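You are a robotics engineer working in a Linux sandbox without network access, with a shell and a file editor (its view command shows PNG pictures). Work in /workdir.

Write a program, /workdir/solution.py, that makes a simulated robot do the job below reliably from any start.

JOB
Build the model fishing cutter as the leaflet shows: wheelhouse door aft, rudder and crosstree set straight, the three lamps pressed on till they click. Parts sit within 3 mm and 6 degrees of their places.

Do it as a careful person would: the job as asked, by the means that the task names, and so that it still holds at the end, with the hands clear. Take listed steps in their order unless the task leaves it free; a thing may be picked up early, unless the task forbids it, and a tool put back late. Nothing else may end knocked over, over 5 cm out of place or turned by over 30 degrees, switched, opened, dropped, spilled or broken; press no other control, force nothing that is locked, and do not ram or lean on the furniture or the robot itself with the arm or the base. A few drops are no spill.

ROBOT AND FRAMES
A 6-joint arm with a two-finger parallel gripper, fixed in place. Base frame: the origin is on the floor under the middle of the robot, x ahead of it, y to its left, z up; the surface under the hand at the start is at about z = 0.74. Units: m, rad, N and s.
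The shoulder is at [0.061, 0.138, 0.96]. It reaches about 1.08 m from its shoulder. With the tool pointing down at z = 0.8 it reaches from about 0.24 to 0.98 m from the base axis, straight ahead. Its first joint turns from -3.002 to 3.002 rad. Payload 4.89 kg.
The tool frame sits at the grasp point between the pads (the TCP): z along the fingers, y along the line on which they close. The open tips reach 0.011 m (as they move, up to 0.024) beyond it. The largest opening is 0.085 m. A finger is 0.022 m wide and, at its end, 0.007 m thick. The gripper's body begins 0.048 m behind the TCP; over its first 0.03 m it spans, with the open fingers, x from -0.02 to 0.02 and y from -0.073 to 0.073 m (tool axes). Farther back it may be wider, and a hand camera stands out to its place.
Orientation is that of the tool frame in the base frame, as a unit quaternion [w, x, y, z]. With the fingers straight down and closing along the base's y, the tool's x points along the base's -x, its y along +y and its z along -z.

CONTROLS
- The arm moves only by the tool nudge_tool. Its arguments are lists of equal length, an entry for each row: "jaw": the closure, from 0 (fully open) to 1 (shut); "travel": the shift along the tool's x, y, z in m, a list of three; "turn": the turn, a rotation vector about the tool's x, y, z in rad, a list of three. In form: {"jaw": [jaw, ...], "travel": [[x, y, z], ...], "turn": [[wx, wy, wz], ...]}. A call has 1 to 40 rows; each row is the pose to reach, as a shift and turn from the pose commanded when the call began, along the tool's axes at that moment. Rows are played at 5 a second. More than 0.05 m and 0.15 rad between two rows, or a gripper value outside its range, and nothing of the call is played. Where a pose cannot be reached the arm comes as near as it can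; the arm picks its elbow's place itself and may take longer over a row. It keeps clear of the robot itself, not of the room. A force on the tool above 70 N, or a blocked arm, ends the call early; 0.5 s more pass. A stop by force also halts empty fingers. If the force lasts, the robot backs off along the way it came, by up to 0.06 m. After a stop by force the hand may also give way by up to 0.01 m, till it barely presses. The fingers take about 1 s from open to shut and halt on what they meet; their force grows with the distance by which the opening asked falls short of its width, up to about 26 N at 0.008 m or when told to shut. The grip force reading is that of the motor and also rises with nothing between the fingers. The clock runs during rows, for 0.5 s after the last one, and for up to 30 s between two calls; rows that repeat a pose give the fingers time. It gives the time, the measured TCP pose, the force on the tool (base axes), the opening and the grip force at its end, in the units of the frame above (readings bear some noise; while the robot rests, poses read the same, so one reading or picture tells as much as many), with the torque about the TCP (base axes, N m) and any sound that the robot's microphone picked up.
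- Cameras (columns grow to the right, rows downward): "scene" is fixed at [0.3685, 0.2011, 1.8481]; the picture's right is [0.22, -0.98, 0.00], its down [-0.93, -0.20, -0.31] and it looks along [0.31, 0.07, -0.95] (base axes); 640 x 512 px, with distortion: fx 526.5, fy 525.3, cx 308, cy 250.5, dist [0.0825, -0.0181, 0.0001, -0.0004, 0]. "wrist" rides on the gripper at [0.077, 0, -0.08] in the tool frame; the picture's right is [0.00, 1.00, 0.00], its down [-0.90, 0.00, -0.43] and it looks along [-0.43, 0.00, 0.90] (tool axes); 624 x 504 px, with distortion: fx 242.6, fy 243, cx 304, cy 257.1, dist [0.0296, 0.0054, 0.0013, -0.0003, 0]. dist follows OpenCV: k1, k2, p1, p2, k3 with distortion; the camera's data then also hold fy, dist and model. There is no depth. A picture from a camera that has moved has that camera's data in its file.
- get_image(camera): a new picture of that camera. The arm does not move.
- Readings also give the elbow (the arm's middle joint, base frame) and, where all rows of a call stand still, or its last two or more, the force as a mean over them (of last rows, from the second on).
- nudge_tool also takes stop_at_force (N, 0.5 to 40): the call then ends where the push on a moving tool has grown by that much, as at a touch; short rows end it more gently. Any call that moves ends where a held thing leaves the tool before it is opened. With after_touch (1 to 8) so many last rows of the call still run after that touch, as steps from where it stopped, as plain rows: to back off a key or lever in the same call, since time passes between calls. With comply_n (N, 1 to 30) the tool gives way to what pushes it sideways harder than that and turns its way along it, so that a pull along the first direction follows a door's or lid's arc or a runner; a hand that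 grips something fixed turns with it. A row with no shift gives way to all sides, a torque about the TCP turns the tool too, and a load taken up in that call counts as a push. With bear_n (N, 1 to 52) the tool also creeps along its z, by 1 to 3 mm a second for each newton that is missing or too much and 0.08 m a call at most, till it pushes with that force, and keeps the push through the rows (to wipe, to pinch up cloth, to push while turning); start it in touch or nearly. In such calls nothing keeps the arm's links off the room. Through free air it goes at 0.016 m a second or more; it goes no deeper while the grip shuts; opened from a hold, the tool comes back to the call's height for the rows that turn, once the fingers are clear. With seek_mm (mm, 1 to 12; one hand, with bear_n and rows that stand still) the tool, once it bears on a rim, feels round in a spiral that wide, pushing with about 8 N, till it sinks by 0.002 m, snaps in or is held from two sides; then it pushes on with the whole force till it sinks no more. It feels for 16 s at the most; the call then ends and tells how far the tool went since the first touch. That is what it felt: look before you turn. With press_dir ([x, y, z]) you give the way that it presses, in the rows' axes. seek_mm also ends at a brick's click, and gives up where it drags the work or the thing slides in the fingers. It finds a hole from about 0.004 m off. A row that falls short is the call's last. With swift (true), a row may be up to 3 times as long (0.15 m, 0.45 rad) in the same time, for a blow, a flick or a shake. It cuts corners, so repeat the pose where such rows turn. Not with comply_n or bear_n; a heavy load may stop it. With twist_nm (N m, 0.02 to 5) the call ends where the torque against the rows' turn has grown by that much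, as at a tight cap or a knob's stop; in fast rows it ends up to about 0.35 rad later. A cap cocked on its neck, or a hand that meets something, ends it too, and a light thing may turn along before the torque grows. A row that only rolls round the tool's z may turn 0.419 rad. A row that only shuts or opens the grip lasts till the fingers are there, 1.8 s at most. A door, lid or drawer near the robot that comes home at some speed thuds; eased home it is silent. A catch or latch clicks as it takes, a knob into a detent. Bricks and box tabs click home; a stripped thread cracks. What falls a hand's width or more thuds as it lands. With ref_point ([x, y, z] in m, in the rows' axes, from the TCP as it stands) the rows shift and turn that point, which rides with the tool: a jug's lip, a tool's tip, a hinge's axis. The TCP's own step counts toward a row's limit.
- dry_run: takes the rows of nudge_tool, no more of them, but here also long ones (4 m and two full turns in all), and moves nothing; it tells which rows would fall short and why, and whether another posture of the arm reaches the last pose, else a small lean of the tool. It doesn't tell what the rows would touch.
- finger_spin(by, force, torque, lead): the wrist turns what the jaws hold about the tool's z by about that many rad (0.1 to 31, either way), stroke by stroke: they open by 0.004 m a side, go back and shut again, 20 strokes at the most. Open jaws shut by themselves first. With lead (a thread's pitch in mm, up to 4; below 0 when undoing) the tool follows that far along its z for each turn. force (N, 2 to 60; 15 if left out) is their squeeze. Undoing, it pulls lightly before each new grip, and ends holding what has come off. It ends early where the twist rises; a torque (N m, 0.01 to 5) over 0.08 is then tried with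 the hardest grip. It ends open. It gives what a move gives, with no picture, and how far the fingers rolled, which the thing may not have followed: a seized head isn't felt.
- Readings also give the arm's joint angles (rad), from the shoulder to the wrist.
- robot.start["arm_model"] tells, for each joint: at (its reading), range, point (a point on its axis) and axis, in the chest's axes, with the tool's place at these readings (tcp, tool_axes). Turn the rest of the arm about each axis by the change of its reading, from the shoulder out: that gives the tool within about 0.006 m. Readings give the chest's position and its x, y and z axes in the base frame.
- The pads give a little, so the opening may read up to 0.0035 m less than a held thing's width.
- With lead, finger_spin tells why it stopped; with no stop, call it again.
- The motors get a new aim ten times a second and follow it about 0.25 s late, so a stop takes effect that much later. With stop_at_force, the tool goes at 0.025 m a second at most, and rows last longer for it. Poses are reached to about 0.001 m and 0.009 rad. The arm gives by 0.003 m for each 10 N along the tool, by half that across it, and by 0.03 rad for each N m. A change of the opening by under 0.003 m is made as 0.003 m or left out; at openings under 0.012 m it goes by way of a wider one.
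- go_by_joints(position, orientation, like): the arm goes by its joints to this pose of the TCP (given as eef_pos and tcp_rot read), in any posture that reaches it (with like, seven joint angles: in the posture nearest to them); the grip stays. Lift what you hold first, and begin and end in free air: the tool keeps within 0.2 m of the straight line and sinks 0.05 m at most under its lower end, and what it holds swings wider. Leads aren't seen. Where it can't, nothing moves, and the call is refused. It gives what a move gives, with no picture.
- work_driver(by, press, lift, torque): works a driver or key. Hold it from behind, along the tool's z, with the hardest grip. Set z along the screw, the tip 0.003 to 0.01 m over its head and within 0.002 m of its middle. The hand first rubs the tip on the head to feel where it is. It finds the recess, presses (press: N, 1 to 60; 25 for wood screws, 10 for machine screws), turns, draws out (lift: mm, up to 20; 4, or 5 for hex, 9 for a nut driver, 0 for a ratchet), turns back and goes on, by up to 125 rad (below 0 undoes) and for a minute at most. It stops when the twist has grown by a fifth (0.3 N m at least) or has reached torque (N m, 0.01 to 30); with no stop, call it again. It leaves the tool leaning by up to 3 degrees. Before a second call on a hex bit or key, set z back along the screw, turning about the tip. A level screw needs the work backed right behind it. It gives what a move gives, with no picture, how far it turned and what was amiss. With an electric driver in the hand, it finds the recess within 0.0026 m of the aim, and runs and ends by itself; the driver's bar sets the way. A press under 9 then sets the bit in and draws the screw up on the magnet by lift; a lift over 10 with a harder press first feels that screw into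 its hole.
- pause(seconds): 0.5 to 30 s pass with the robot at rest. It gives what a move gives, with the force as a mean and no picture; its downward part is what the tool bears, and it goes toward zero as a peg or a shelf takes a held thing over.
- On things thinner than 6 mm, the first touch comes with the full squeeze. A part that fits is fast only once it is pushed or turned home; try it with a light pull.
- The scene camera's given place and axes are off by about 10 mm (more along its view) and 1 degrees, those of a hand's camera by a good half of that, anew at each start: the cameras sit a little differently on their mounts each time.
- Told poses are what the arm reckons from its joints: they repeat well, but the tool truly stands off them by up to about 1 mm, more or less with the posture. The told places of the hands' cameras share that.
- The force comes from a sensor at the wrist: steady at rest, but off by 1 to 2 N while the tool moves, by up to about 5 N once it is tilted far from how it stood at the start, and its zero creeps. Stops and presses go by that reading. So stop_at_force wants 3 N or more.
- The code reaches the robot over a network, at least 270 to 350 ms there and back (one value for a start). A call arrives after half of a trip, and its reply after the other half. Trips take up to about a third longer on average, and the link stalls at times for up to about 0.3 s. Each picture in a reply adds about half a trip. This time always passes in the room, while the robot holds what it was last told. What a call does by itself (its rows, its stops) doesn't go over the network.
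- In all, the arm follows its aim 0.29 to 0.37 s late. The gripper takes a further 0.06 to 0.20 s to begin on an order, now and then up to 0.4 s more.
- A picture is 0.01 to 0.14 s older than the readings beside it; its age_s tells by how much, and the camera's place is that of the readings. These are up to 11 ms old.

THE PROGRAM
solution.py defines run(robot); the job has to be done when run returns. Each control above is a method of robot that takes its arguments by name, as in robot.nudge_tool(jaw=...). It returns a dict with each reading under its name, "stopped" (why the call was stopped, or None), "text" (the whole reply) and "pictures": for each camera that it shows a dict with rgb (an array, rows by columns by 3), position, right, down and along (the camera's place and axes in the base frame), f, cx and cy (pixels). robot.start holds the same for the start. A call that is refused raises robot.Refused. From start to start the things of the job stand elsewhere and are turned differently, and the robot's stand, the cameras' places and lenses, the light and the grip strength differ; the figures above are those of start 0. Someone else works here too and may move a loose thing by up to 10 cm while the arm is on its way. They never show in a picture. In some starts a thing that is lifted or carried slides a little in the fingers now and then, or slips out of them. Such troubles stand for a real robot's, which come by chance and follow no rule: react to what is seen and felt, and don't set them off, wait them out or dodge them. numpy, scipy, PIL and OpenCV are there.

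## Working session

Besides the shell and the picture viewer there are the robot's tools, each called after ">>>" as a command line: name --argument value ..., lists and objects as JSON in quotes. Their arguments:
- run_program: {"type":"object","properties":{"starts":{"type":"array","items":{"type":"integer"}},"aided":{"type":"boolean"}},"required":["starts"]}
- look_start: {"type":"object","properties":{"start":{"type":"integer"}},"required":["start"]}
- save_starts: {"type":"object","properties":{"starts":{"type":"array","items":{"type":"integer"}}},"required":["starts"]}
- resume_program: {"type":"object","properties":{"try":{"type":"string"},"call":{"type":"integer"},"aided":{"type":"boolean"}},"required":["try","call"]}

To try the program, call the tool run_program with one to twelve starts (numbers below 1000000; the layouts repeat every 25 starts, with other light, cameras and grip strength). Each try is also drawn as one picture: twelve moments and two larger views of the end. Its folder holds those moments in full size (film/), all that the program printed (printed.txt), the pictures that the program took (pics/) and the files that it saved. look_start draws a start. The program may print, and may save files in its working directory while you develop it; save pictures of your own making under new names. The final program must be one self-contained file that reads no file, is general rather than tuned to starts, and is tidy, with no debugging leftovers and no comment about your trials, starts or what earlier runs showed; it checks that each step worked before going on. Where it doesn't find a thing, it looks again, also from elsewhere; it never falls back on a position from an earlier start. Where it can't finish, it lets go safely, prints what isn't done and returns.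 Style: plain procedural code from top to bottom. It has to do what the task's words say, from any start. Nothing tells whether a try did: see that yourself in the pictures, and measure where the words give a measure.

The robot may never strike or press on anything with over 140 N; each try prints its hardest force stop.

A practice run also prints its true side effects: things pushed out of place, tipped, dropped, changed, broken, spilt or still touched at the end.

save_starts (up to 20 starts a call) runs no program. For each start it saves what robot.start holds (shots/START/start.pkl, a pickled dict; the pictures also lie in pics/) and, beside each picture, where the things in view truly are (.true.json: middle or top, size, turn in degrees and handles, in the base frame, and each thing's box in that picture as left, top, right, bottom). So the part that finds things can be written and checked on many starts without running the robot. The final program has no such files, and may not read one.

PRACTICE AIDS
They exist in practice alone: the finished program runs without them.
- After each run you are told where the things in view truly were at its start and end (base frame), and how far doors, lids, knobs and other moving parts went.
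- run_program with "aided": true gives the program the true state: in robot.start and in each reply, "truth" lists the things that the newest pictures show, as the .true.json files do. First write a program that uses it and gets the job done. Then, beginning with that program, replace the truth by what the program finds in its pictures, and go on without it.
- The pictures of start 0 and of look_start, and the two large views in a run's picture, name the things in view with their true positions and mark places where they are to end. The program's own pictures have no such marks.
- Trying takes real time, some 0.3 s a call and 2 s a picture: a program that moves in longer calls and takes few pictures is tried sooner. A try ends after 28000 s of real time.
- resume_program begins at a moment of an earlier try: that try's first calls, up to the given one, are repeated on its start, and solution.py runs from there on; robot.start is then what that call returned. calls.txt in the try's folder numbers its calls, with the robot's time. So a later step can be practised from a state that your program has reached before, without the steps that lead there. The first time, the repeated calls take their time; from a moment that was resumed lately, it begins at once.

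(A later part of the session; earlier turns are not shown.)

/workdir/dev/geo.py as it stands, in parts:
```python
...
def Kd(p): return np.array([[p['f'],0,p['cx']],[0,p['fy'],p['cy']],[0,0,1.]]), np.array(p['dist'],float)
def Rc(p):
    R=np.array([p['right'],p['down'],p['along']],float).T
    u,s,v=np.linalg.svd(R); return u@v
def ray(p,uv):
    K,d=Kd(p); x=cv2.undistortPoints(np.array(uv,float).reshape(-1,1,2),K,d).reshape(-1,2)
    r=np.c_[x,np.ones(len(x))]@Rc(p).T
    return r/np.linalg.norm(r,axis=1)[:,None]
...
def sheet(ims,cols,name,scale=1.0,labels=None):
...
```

View /workdir/v/a.png

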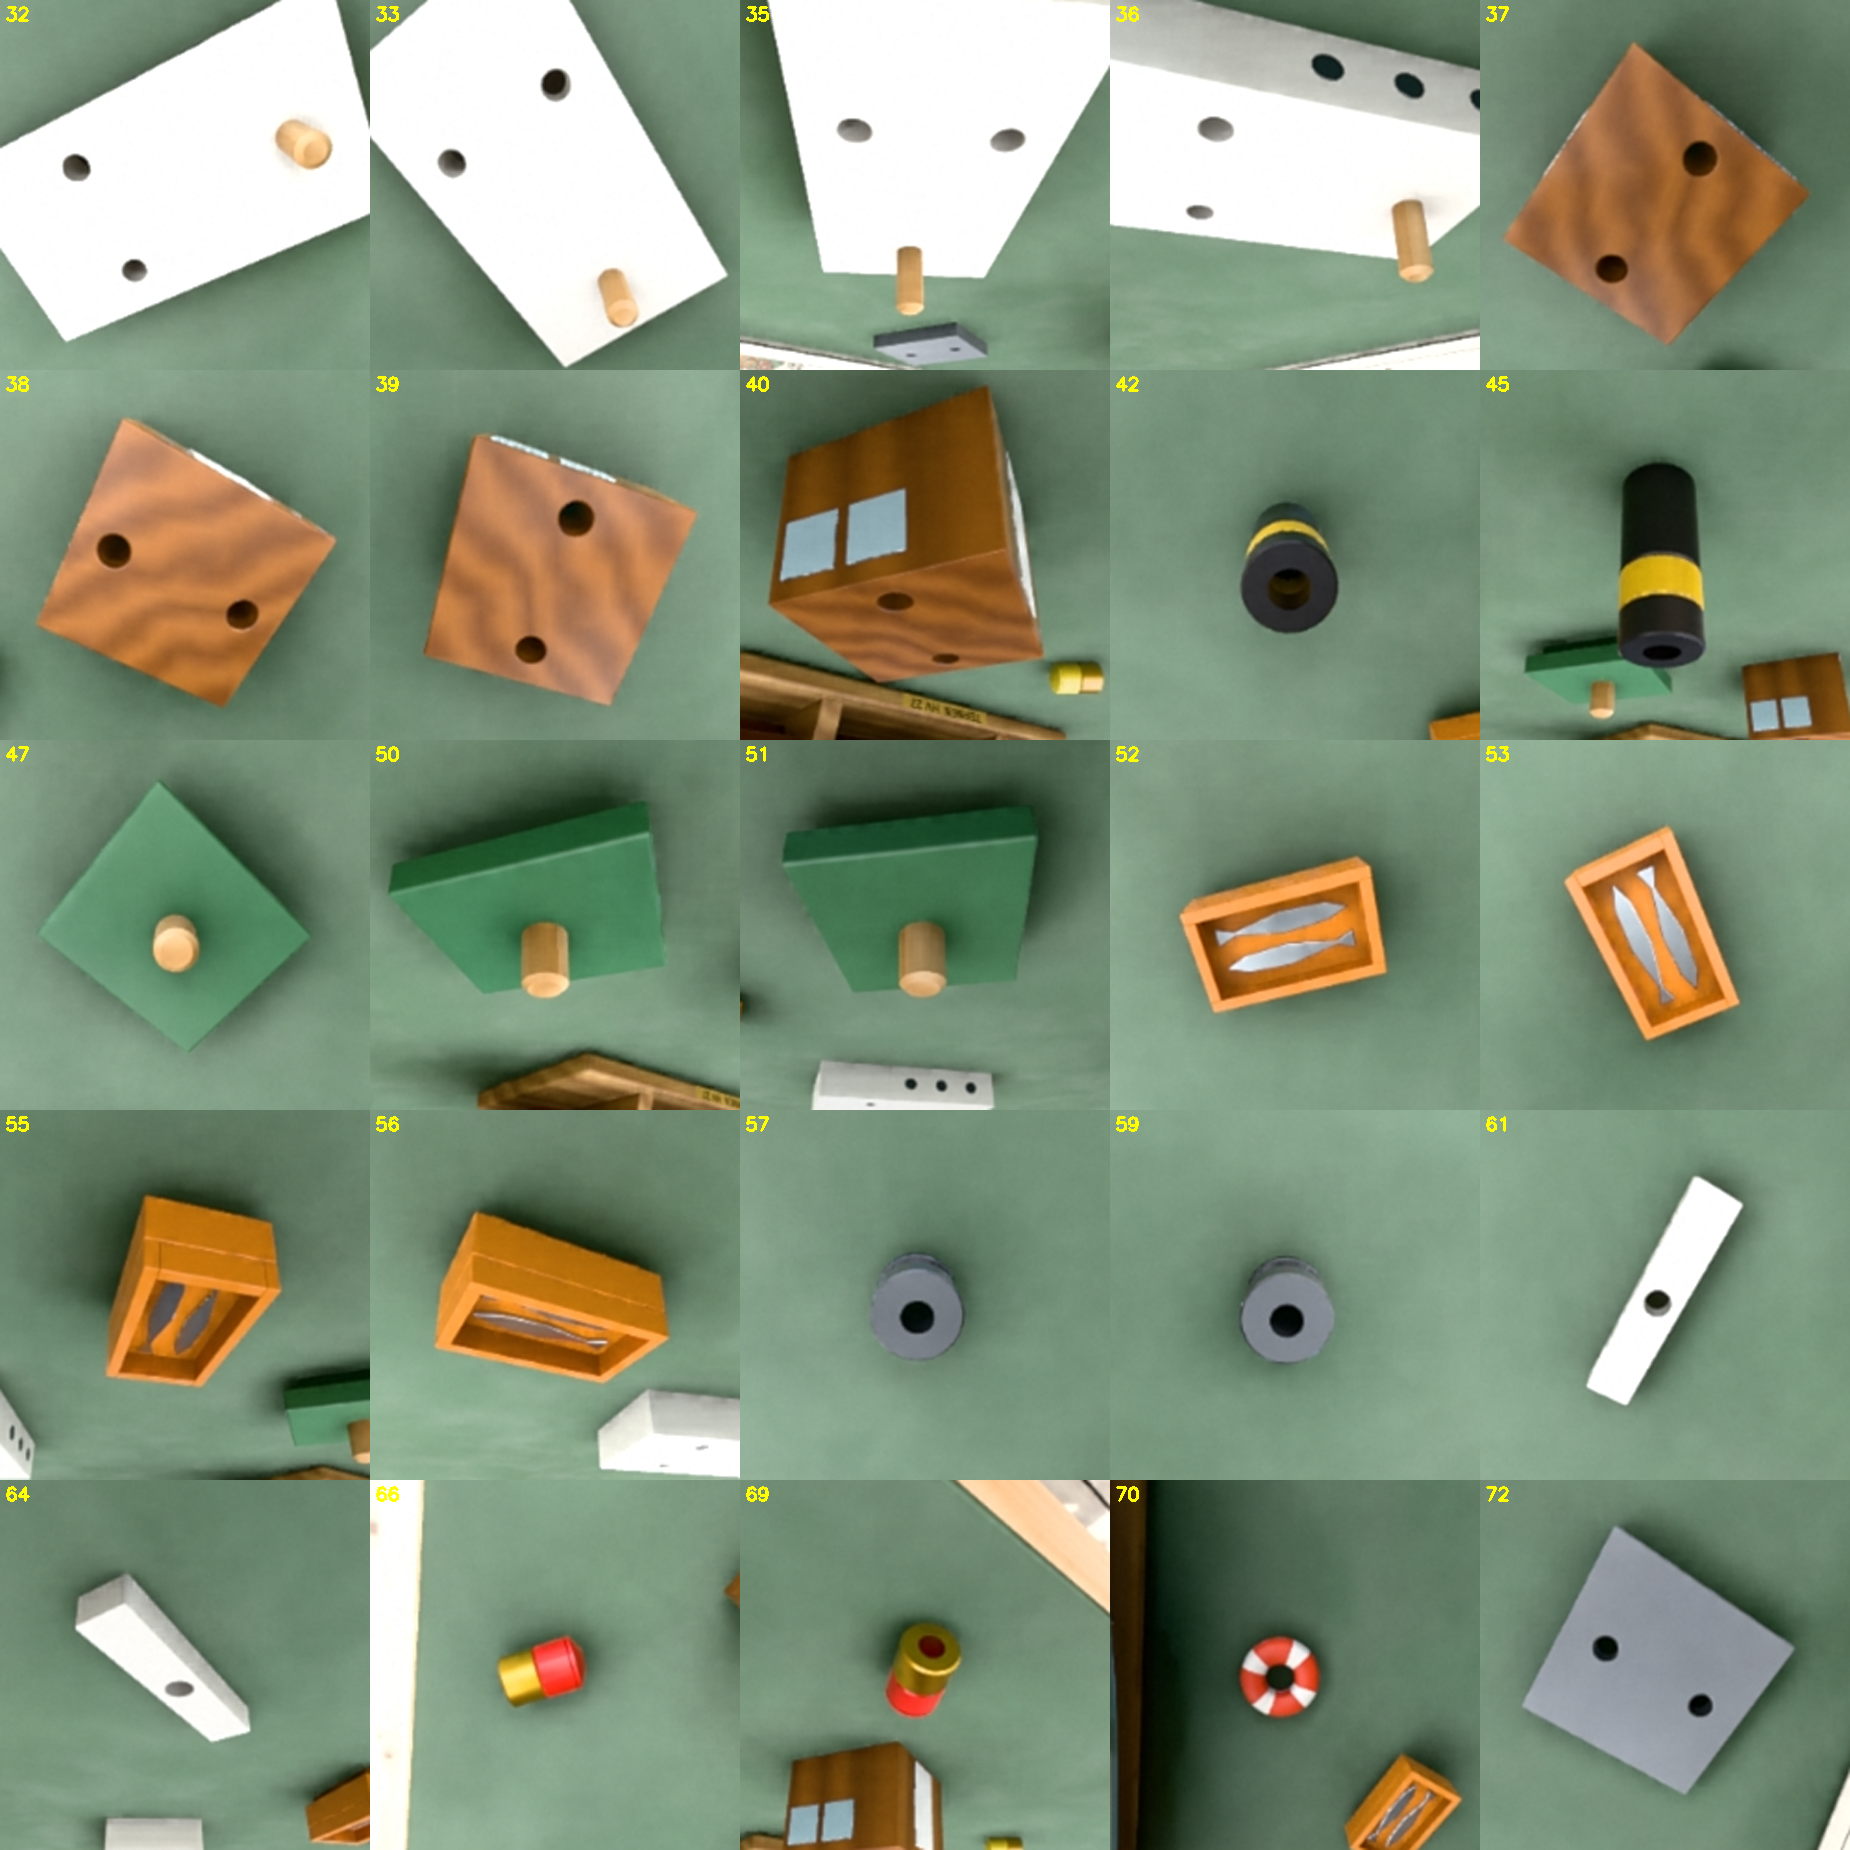

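View /workdir/v/b.png

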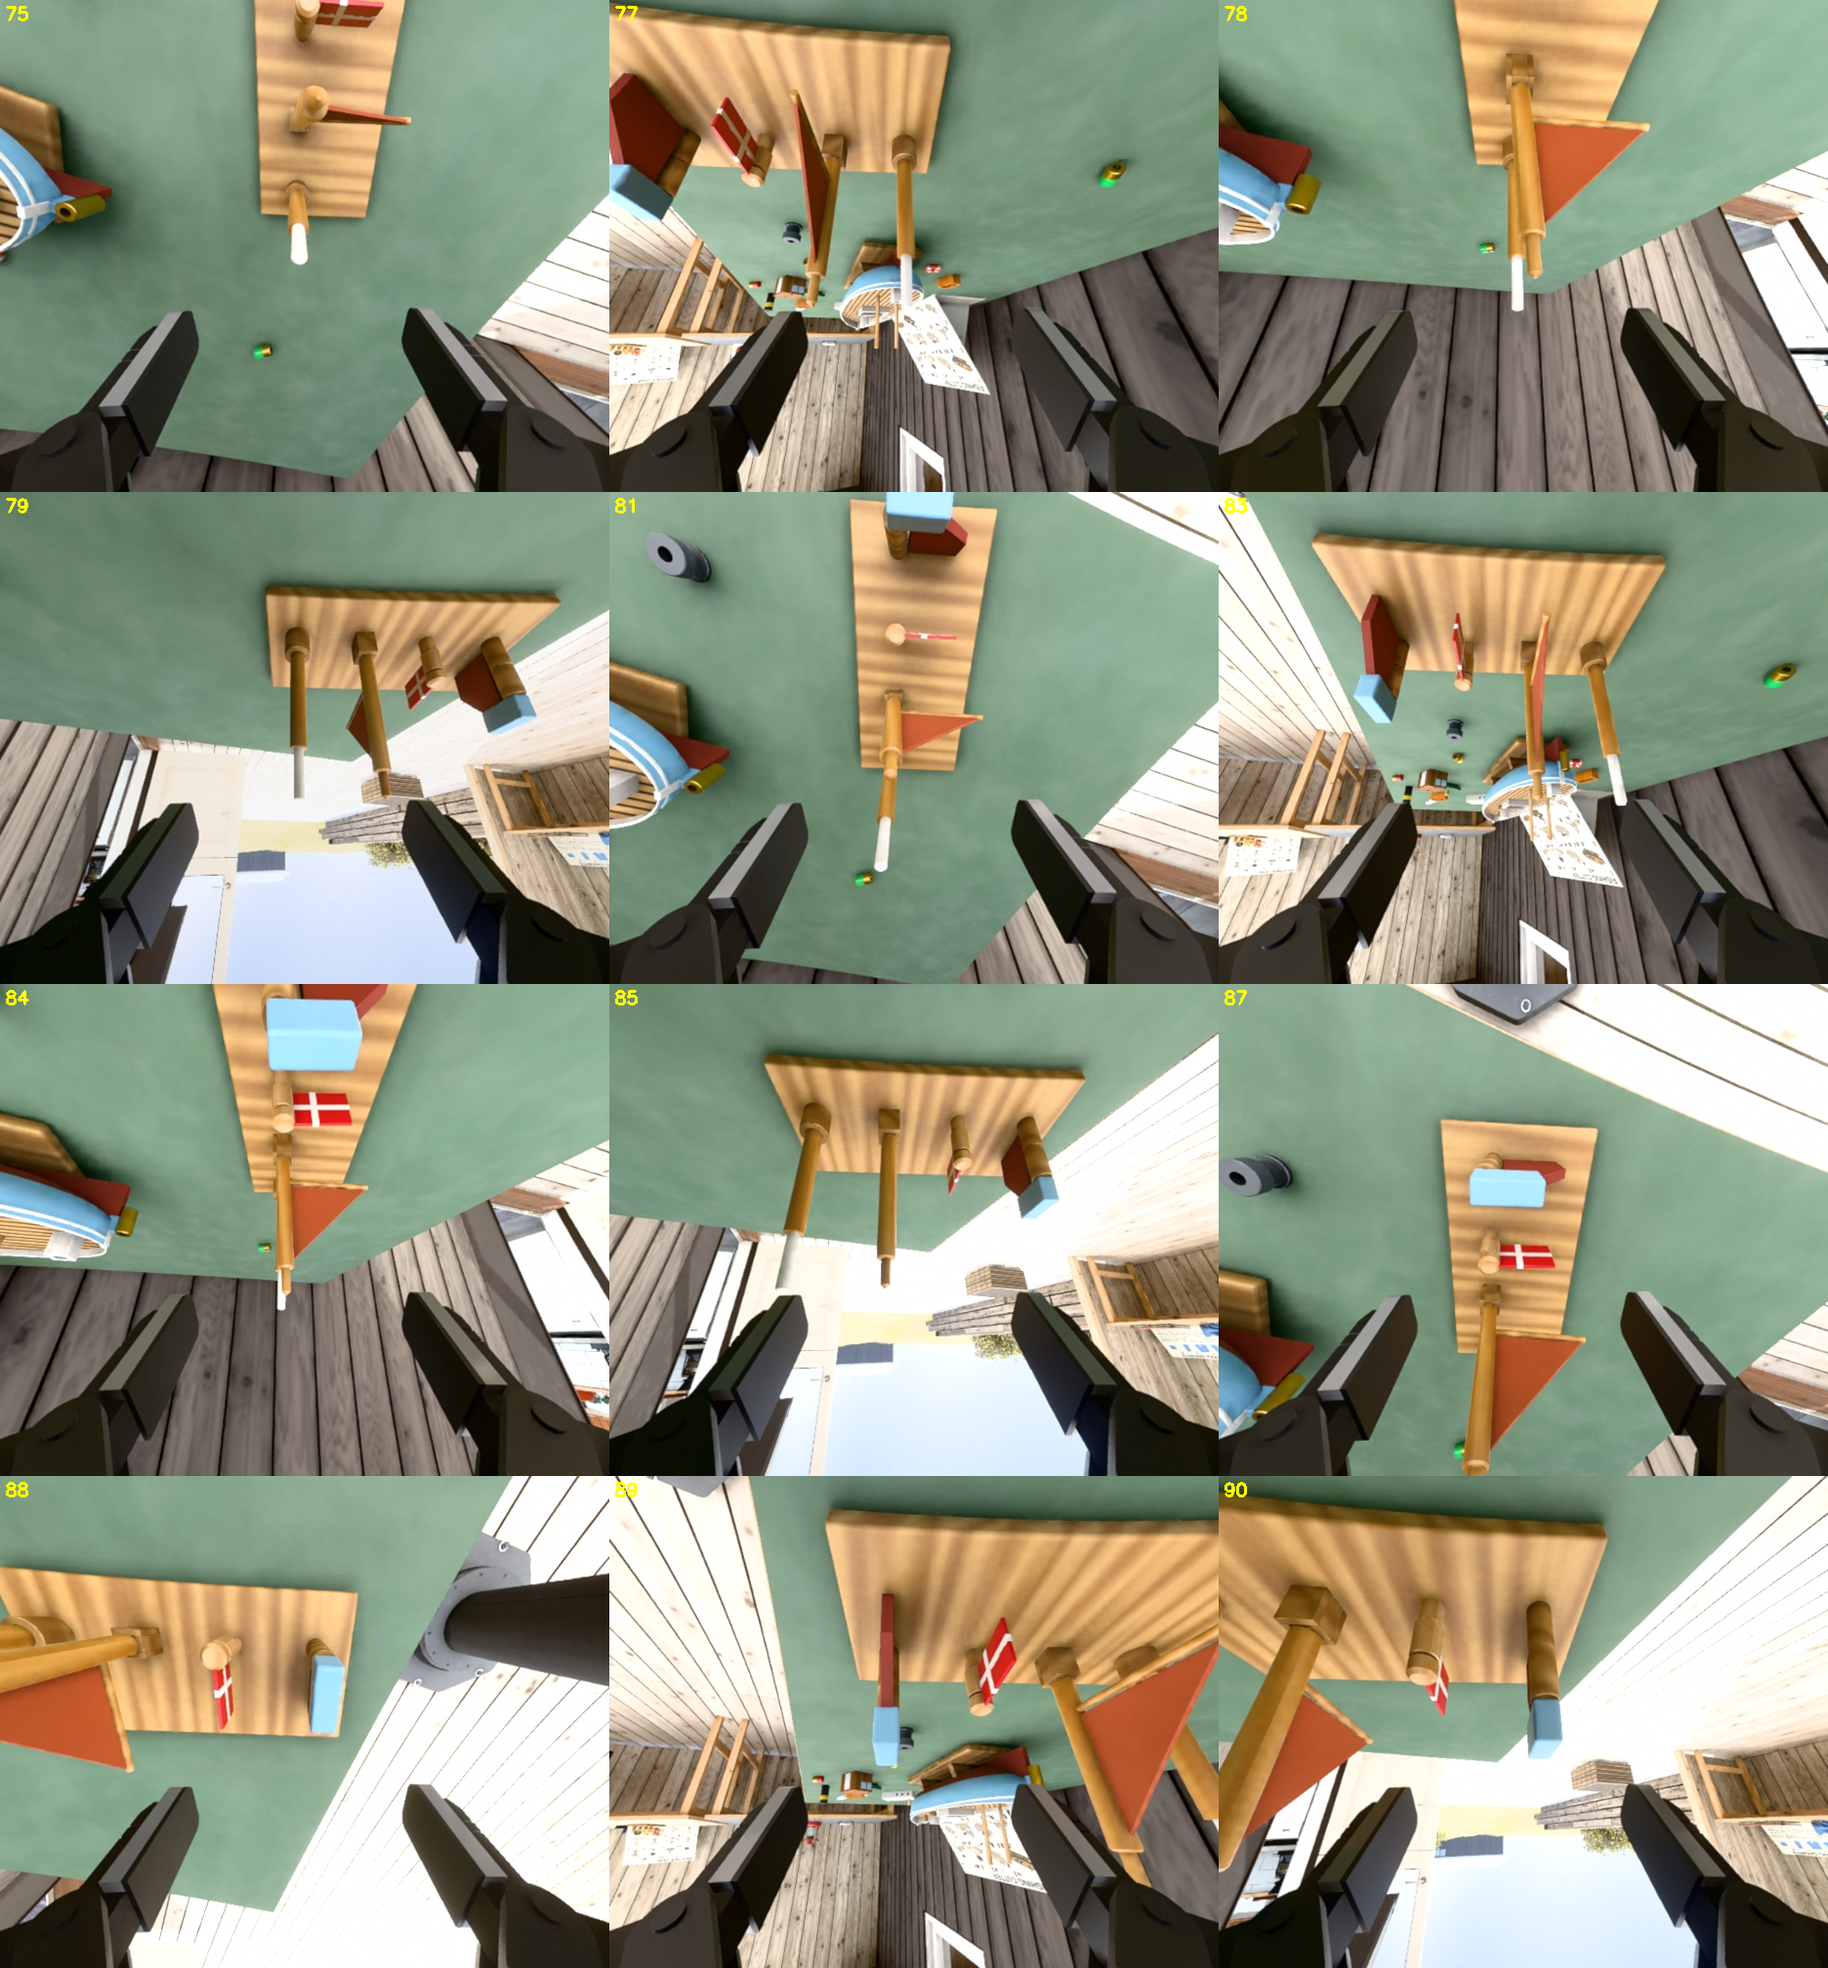

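```bash
cd /workdir/dev; cat > ba.py <<'EOF'
from geo import *
from scipy.optimize import least_squares
from scipy.spatial.transform import Rotation as Rot
import sys
sh=pickle.load(open(sys.argv[1],'rb'))
sift=cv2.SIFT_create(1500,contrastThreshold=0.015)
F=[]
for s in sh:
    g=cv2.cvtColor(s['rgb'],cv2.COLOR_RGB2GRAY)
    m=np.full(g.shape,255,np.uint8); m[305:,:215]=0; m[305:,400:]=0
    k,d=sift.detectAndCompute(cv2.resize(g,None,fx=2,fy=2,interpolation=cv2.INTER_CUBIC),cv2.resize(m,None,fx=2,fy=2))
    F.append(((np.array([a.pt for a in k])-0.25+0.5)/2-0.5,d))
T=[(s['R'].T@Rc(s),s['R'].T@(s['position']-s['p'])) for s in sh]
print('told cam in tool',np.mean([t[1] for t in T],0),np.std([t[1] for t in T],0)); 
R0=Rot.from_matrix(np.array([t[0] for t in T])).mean(); t0=np.mean([t[1] for t in T],0)
print(R0.as_matrix(), np.std((R0.inv()*Rot.from_matrix(np.array([t[0] for t in T]))).as_rotvec(),0))
bf=cv2.BFMatcher(); M=[]
def tri(c1,r1,c2,r2):
    b=c2-c1; d=np.sum(r1*r2,1); a1=np.sum(b*r1,-1); a2=np.sum(b*r2,-1)
    s=(a1-d*a2)/(1-d*d+1e-12); t=(d*a1-a2)/(1-d*d+1e-12)
    n=np.cross(r1,r2); n/=np.linalg.norm(n,axis=1)[:,None]
    return np.sum(b*n,-1)/(np.abs(s)+np.abs(t)),s,t,d
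for i in range(len(sh)):
  for j in range(i+1,len(sh)):
    if np.linalg.norm(sh[i]['p']-sh[j]['p'])>0.2: continue
    mm=[a for a,b in bf.knnMatch(F[i][1],F[j][1],2) if a.distance<0.65*b.distance]
    if len(mm)<5: continue
    u=F[i][0][[a.queryIdx for a in mm]]; v=F[j][0][[a.trainIdx for a in mm]]
    e,s,t,d=tri(sh[i]['position'],ray(sh[i],u),sh[j]['position'],ray(sh[j],v))
    k=(abs(e)<0.04)&(s>0.05)&(t>0.05)&(d<0.995)
    M+=[(i,j,*a,*b) for a,b in zip(u[k],v[k])]
M=np.array(M); print(len(M)); I=M[:,0].astype(int); J=M[:,1].astype(int)
RC=np.array([Rc(s) for s in sh]); PC=np.array([s['position'] for s in sh])
K,D=Kd(sh[0])
def res(x):
    K2=K.copy(); D2=D.copy()
    if len(x)>6: K2[0,0]+=x[6];K2[1,1]+=x[7];K2[0,2]+=x[8];K2[1,2]+=x[9];D2[0]+=x[10];D2[1]+=x[11]
    Rr=RC@Rot.from_rotvec(x[:3]).as_matrix(); Pp=PC+RC@x[3:6]
    def rr(uv,I):
        a=cv2.undistortPoints(uv.reshape(-1,1,2).copy(),K2,D2).reshape(-1,2); a=np.c_[a,np.ones(len(a))]; a/=np.linalg.norm(a,axis=1)[:,None]
        return np.einsum('nij,nj->ni',Rr[I],a)
    return tri(Pp[I],rr(M[:,2:4],I),Pp[J],rr(M[:,4:6],J))[0]*243
for n in (6,12):
    x=np.zeros(n)
    for fs in (3,1,0.4):
        x=least_squares(res,x,loss='cauchy',f_scale=fs,x_scale='jac').x
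    print(x[:3],x[3:6]*1000,x[6:],np.median(abs(res(x))))
print(K,D)
EOF
time python3 ba.py ../runs/004_start11/shots.pkl
```

```text
told cam in tool [ 0.0766 -0.0002 -0.0798] [0.0007 0.0009 0.0003]
[[-0.0013 -0.9029 -0.4299]
 [ 1.     -0.0008 -0.0013]
 [ 0.0008 -0.4299  0.9029]] [0.0014 0.0014 0.0013]
8339
[0.0009 0.006  0.0104] [-1.3781  0.1559 17.3202] [] 0.22583617563203365
[0.0002 0.0057 0.0104] [-1.3973 -0.0563 16.5751] [ 0.9372  1.098  -0.0993 -0.1641 -0.0002  0.0001] 0.22582194034008177
[[242.6   0.  304. ]
 [  0.  243.  257.1]
 [  0.    0.    1. ]] [ 0.0296  0.0054  0.0013 -0.0003  0.    ]
real	0m22.831s
user	0m31.370s
sys	0m1.841s
```

```bash
cd /workdir/dev; python3 -c "
from geo import *
from scipy.spatial.transform import Rotation as Rot
sh=pickle.load(open('../runs/004_start11/shots.pkl','rb'))
for s in sh[:30]: print(s['q'],s['width'],s['age_s'],s['R'].T@(s['position']-s['p']),s['p'])
"; head -20 ../runs/004_start11/calls.txt; ls ../runs/004_start11 ../runs/004_start11/pics | head -30
```

```text
None None 0.029 [ 0.0766  0.0013 -0.0798] [0.7127 0.015  0.9255]
None None 0.043 [ 0.0763  0.001  -0.08  ] [ 0.7128 -0.065   0.9251]
None None 0.014 [ 0.0766  0.0008 -0.0798] [ 0.713  -0.1655  0.9249]
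None None 0.021 [ 0.0765  0.0009 -0.0799] [ 0.7134 -0.2448  0.9252]
None None 0.031 [ 0.0768  0.0013 -0.0801] [ 0.7128 -0.3164  0.9251]
None None 0.013 [ 0.0757 -0.0001 -0.0798] [ 0.7461 -0.2826  0.9249]
None None 0.017 [ 0.076  -0.0005 -0.0801] [ 0.7464 -0.2123  0.9251]
None None 0.018 [ 0.076  -0.0005 -0.0798] [ 0.7464 -0.1323  0.925 ]
None None 0.029 [ 0.0756 -0.0004 -0.0802] [ 0.7463 -0.0324  0.925 ]
None None 0.043 [ 0.0757 -0.0007 -0.0799] [0.7457 0.0478 0.925 ]
None None 0.045 [ 0.0774 -0.0013 -0.08  ] [0.7131 0.0808 0.9245]
None None 0.033 [ 0.0775 -0.0014 -0.0799] [0.7132 0.0014 0.9255]
None None 0.03 [ 0.0773 -0.0011 -0.08  ] [ 0.7128 -0.0991  0.9251]
None None 0.014 [ 0.0776 -0.0009 -0.08  ] [ 0.7132 -0.1787  0.9256]
None None 0.015 [ 0.077  -0.0011 -0.0798] [ 0.7121 -0.2488  0.9256]
None None 0.042 [ 0.078  -0.0002 -0.0799] [ 0.6873 -0.1104  0.9242]
None None 0.029 [ 0.0781 -0.0005 -0.0801] [ 0.6875 -0.0102  0.9251]
None None 0.043 [ 0.0781 -0.0006 -0.0799] [0.6876 0.069  0.9246]
None None 0.021 [ 0.078   0.0009 -0.0799] [0.6874 0.0264 0.9249]
None None 0.039 [ 0.0775  0.0008 -0.08  ] [ 0.6872 -0.0531  0.9248]
None None 0.036 [ 0.0775  0.001  -0.0803] [ 0.6874 -0.1529  0.9255]
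None None 0.033 [ 0.0775  0.0008 -0.0799] [ 0.6874 -0.234   0.9248]
None None 0.021 [ 0.0775  0.0011 -0.0802] [ 0.6875 -0.3027  0.9252]
None None 0.032 [ 0.076  -0.0003 -0.079 ] [0.6865 0.0677 0.9285]
None None 0.043 [ 0.0759 -0.0004 -0.0792] [ 0.6855 -0.0311  0.9284]
None None 0.04 [ 0.076  -0.0004 -0.0792] [ 0.6855 -0.1318  0.9283]
None None 0.034 [ 0.076  -0.0003 -0.079 ] [ 0.6858 -0.2122  0.9279]
None None 0.022 [ 0.0763 -0.0004 -0.0791] [ 0.6858 -0.2816  0.9277]
None None 0.042 [ 0.0765  0.0011 -0.0799] [0.7128 0.0791 0.9131]
None None 0.018 [ 0.0761  0.0004 -0.0794] [0.7053 0.0769 0.9132]
1 3.4 s nudge_tool
2 4.9 s nudge_tool
3 5.3 s get_image
4 7.0 s nudge_tool
5 8.6 s nudge_tool
6 8.9 s get_image
7 10.6 s nudge_tool
8 12.2 s nudge_tool
9 12.6 s get_image
10 14.1 s nudge_tool
11 15.7 s nudge_tool
12 16.1 s get_image
13 18.6 s nudge_tool
14 21.0 s nudge_tool
15 21.3 s get_image
16 24.9 s nudge_tool
17 26.4 s nudge_tool
18 26.8 s get_image
19 28.3 s nudge_tool
20 29.9 s nudge_tool
../runs/004_start11:
calls.txt
film
film.png
pics
printed.txt
shots.pkl
solution.py

../runs/004_start11/pics:
000_scene.json
000_scene.png
000_wrist.json
000_wrist.png
003_wrist.json
003_wrist.png
007_wrist.json
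007_wrist.png
011_wrist.json
011_wrist.png
015_wrist.json
015_wrist.png
019_wrist.json
019_wrist.png
023_wrist.json
023_wrist.png
026_wrist.json
026_wrist.png
030_wrist.json
030_wrist.png
```

```bash
cd /workdir/dev; cat >> geo.py <<'EOF'
from scipy.spatial.transform import Rotation as Rot
def load(path,x):
    sh=pickle.load(open(path,'rb'))
    for s in sh:
        R=Rc(s); s['told']=(R.copy(),np.array(s['position']))
        s['position']=s['position']+R@np.array(x[3:6]); R=R@Rot.from_rotvec(x[:3]).as_matrix()
        s['right'],s['down'],s['along']=R.T
    return sh
def frame(x,y,z,yaw):
    return Rot.from_euler('z',yaw,degrees=True).as_matrix(),np.array([x,y,z])
def rect(s,F,axis,val,a,b,k=5,grid=10):
    """plane axis=val (mm) in frame F; a,b ranges in mm; k px per mm"""
    A=np.arange(a[0],a[1],1/k); B=np.arange(b[1],b[0],-1/k)
    AA,BB=np.meshgrid(A,B); V=np.full_like(AA,val)
    P={'z':(AA,BB,V),'y':(AA,V,BB),'x':(V,AA,BB)}[axis]
    X=np.stack(P,-1).reshape(-1,3)/1000@F[0].T+F[1]
    K,d=Kd(s); Y=(X-s['position'])@Rc(s); x=Y[:,0]/Y[:,2]; y=Y[:,1]/Y[:,2]; r=x*x+y*y; g=1+d[0]*r+d[1]*r*r
    u=(x*g+2*d[2]*x*y+d[3]*(r+2*x*x))*K[0,0]+K[0,2]; v=(y*g+d[2]*(r+2*y*y)+2*d[3]*x*y)*K[1,1]+K[1,2]
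    im=cv2.remap(s['rgb'],u.reshape(AA.shape).astype('f4'),v.reshape(AA.shape).astype('f4'),cv2.INTER_CUBIC)
    o=im.copy()
    for t in range(int(np.ceil(a[0]/grid)*grid),int(a[1]),grid):
        c=int(round((t-a[0])*k)); cv2.line(o,(c,0),(c,o.shape[0]),(0,0,255),1); cv2.putText(im,str(t),(c+2,im.shape[0]-4),0,0.4,(255,0,255),1); cv2.putText(o,str(t),(c+2,im.shape[0]-4),0,0.4,(255,0,255),1)
    for t in range(int(np.ceil(b[0]/grid)*grid),int(b[1]),grid):
        c=int(round((b[1]-t)*k)); cv2.line(o,(0,c),(o.shape[1],c),(0,0,255),1); cv2.putText(im,str(t),(2,c-2),0,0.4,(255,0,255),1); cv2.putText(o,str(t),(2,c-2),0,0.4,(255,0,255),1)
    return cv2.addWeighted(im,0.7,o,0.3,0)
X11=[0.0009,0.006,0.0104,-0.00138,0.00016,0.01732]
EOF
python3 -c "
from geo import *
sh=load('../runs/004_start11/shots.pkl',X11)
F=frame(0.713,-0.132,0.74,-90)
sheet([rect(sh[i],F,'y',0,(-210,210),(40,180),4.4) for i in (23,25,27)],1,'a.png')
sheet([rect(sh[i],F,'z',88,(-210,210),(-70,70),4.4) for i in (1,7,13)],1,'b.png')
"
```

```text
(no output)
```

View /workdir/v/a.png

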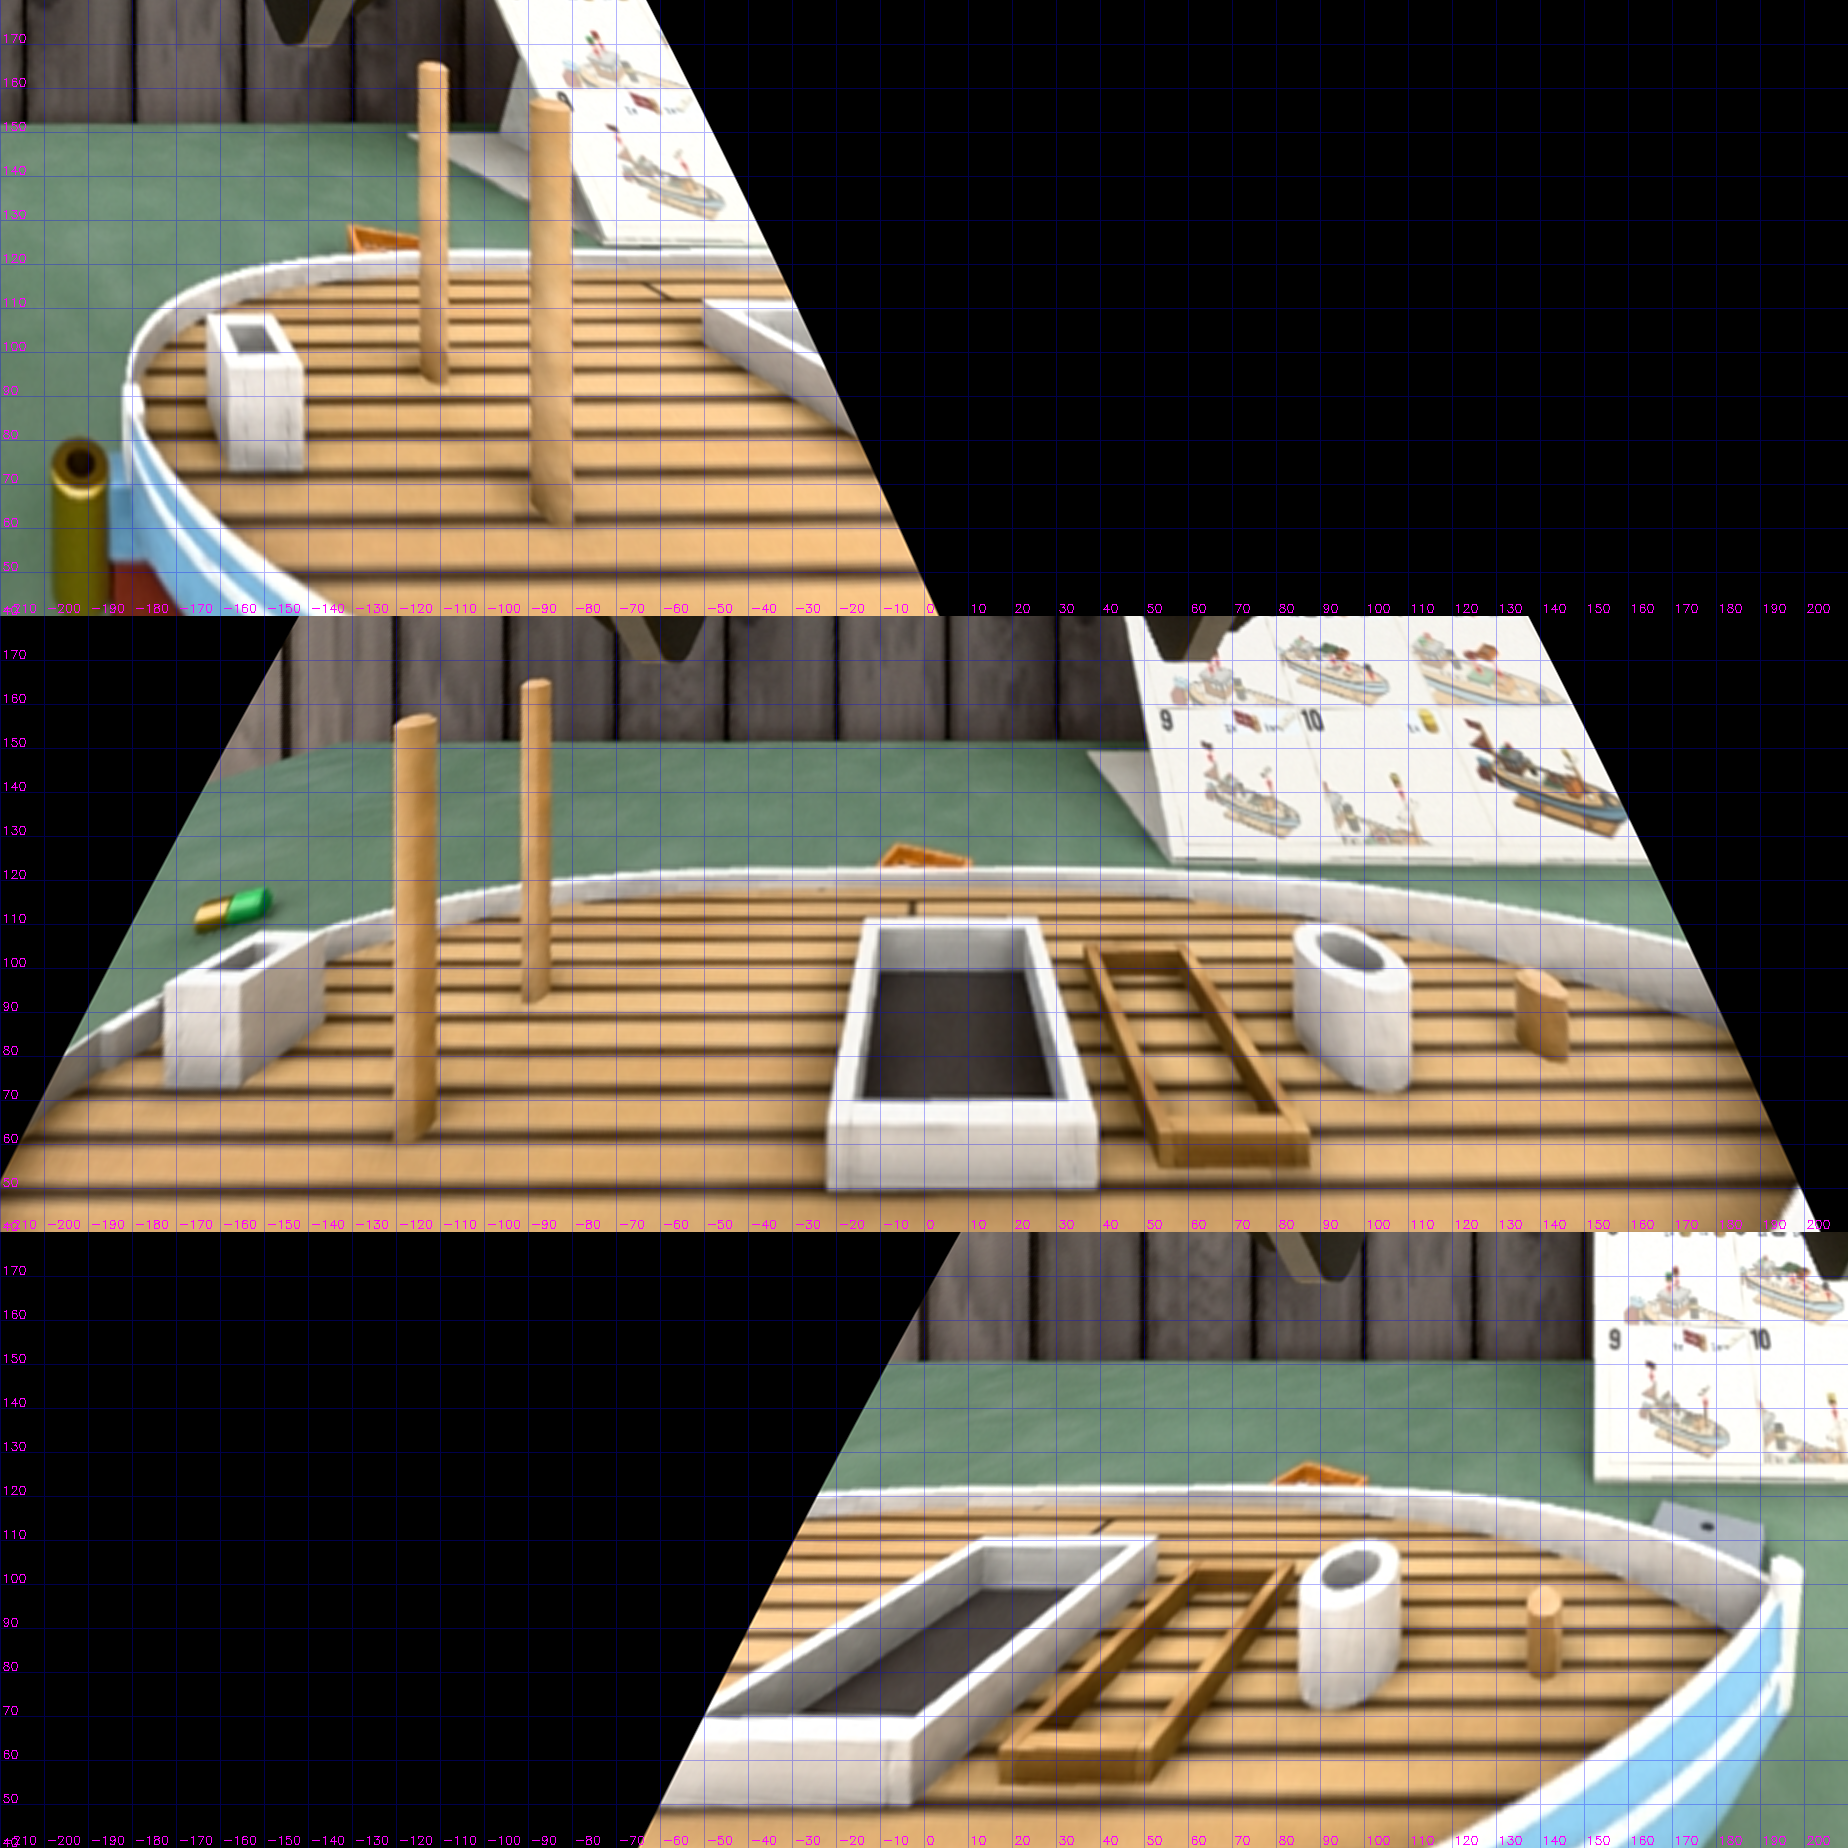

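View /workdir/v/b.png

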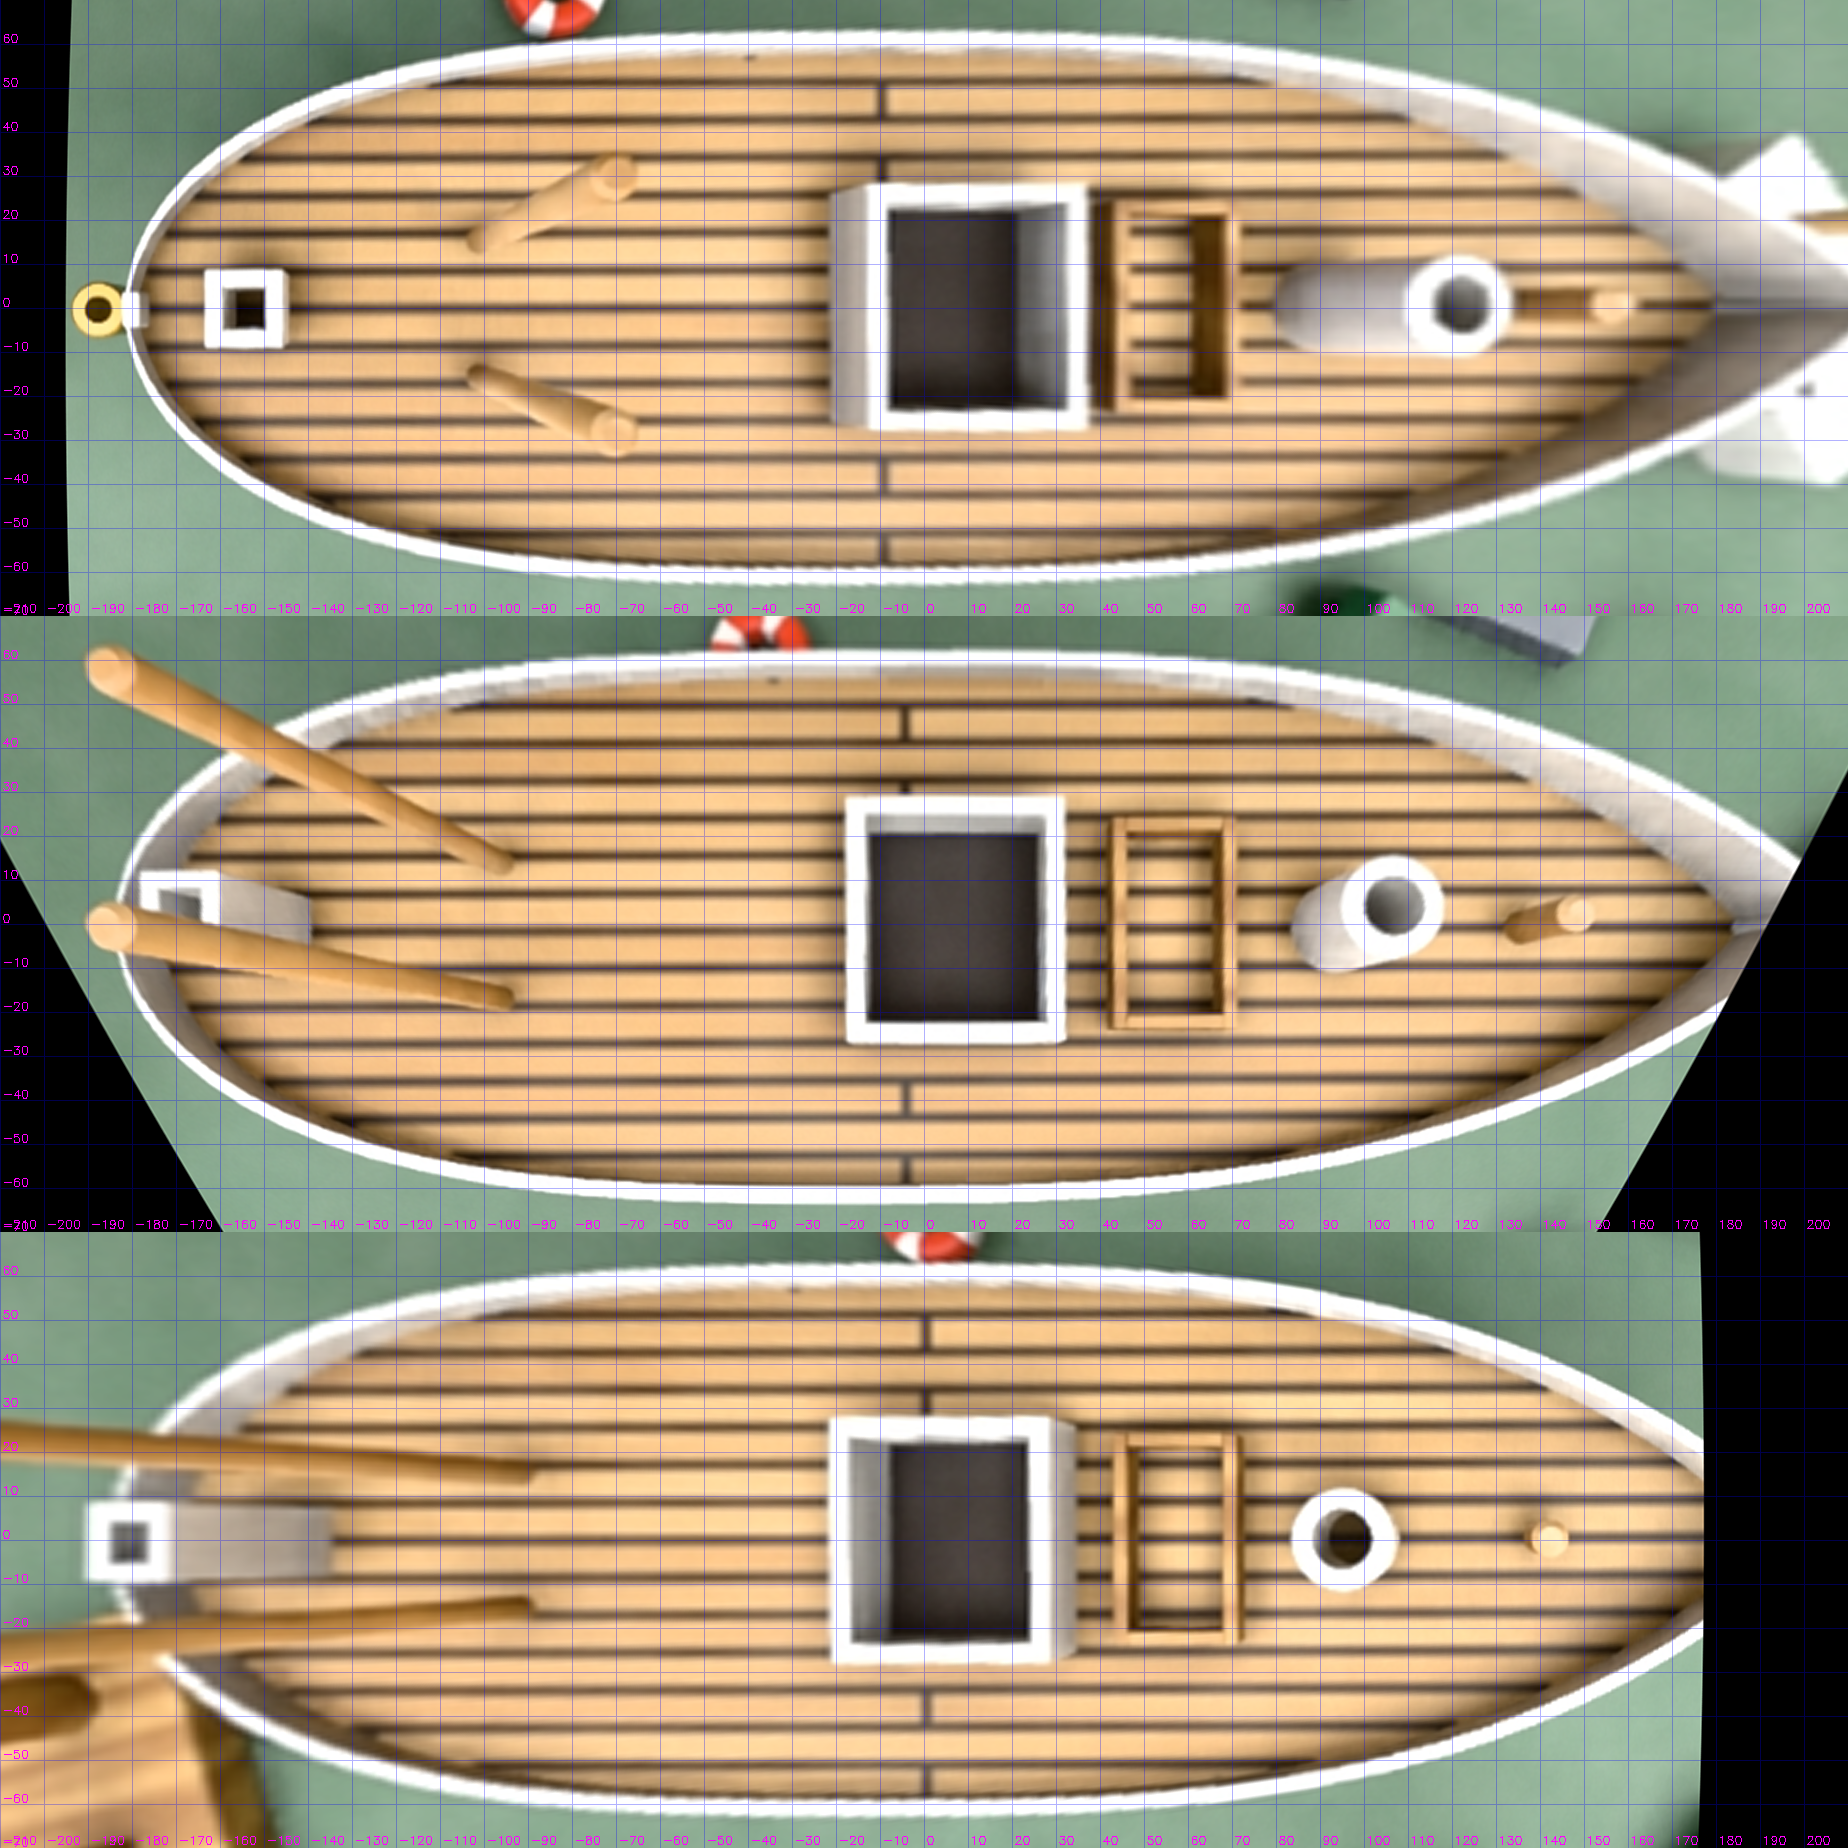

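```bash
cd /workdir/dev; python3 -c "
from geo import *
sh=load('../runs/004_start11/shots.pkl',X11)
F=frame(0.657,0.21,0.74,-73)
# along the rack
ims=[rect(sh[i],F,'x',0,(-210,40),(-10,160),4) for i in (79,85)]
ims+=[rect(sh[i],F,'z',10,(-90,50),(-215,45),3.5).transpose(1,0,2) for i in (81,82)]
sheet(ims,2,'a.png')
ims=[rect(sh[78],F,'y',-57.5,(-90,20),(0,160),6),rect(sh[84],F,'y',-113.5,(-70,20),(0,80),8),rect(sh[87],F,'y',-57.5,(-90,20),(0,160),6)]
sheet(ims,3,'b.png')
for n,c in (('miz',(0.592,0.226)),('flag',(0.543,0.195)),('rud',(0.488,0.18))): print(n,(np.array([*c,0.74])-F[1])@F[0])
"
```

```text
miz [-0.0343 -0.0575  0.    ]
flag [-0.019  -0.1134  0.    ]
rud [-0.0207 -0.1704  0.    ]
```

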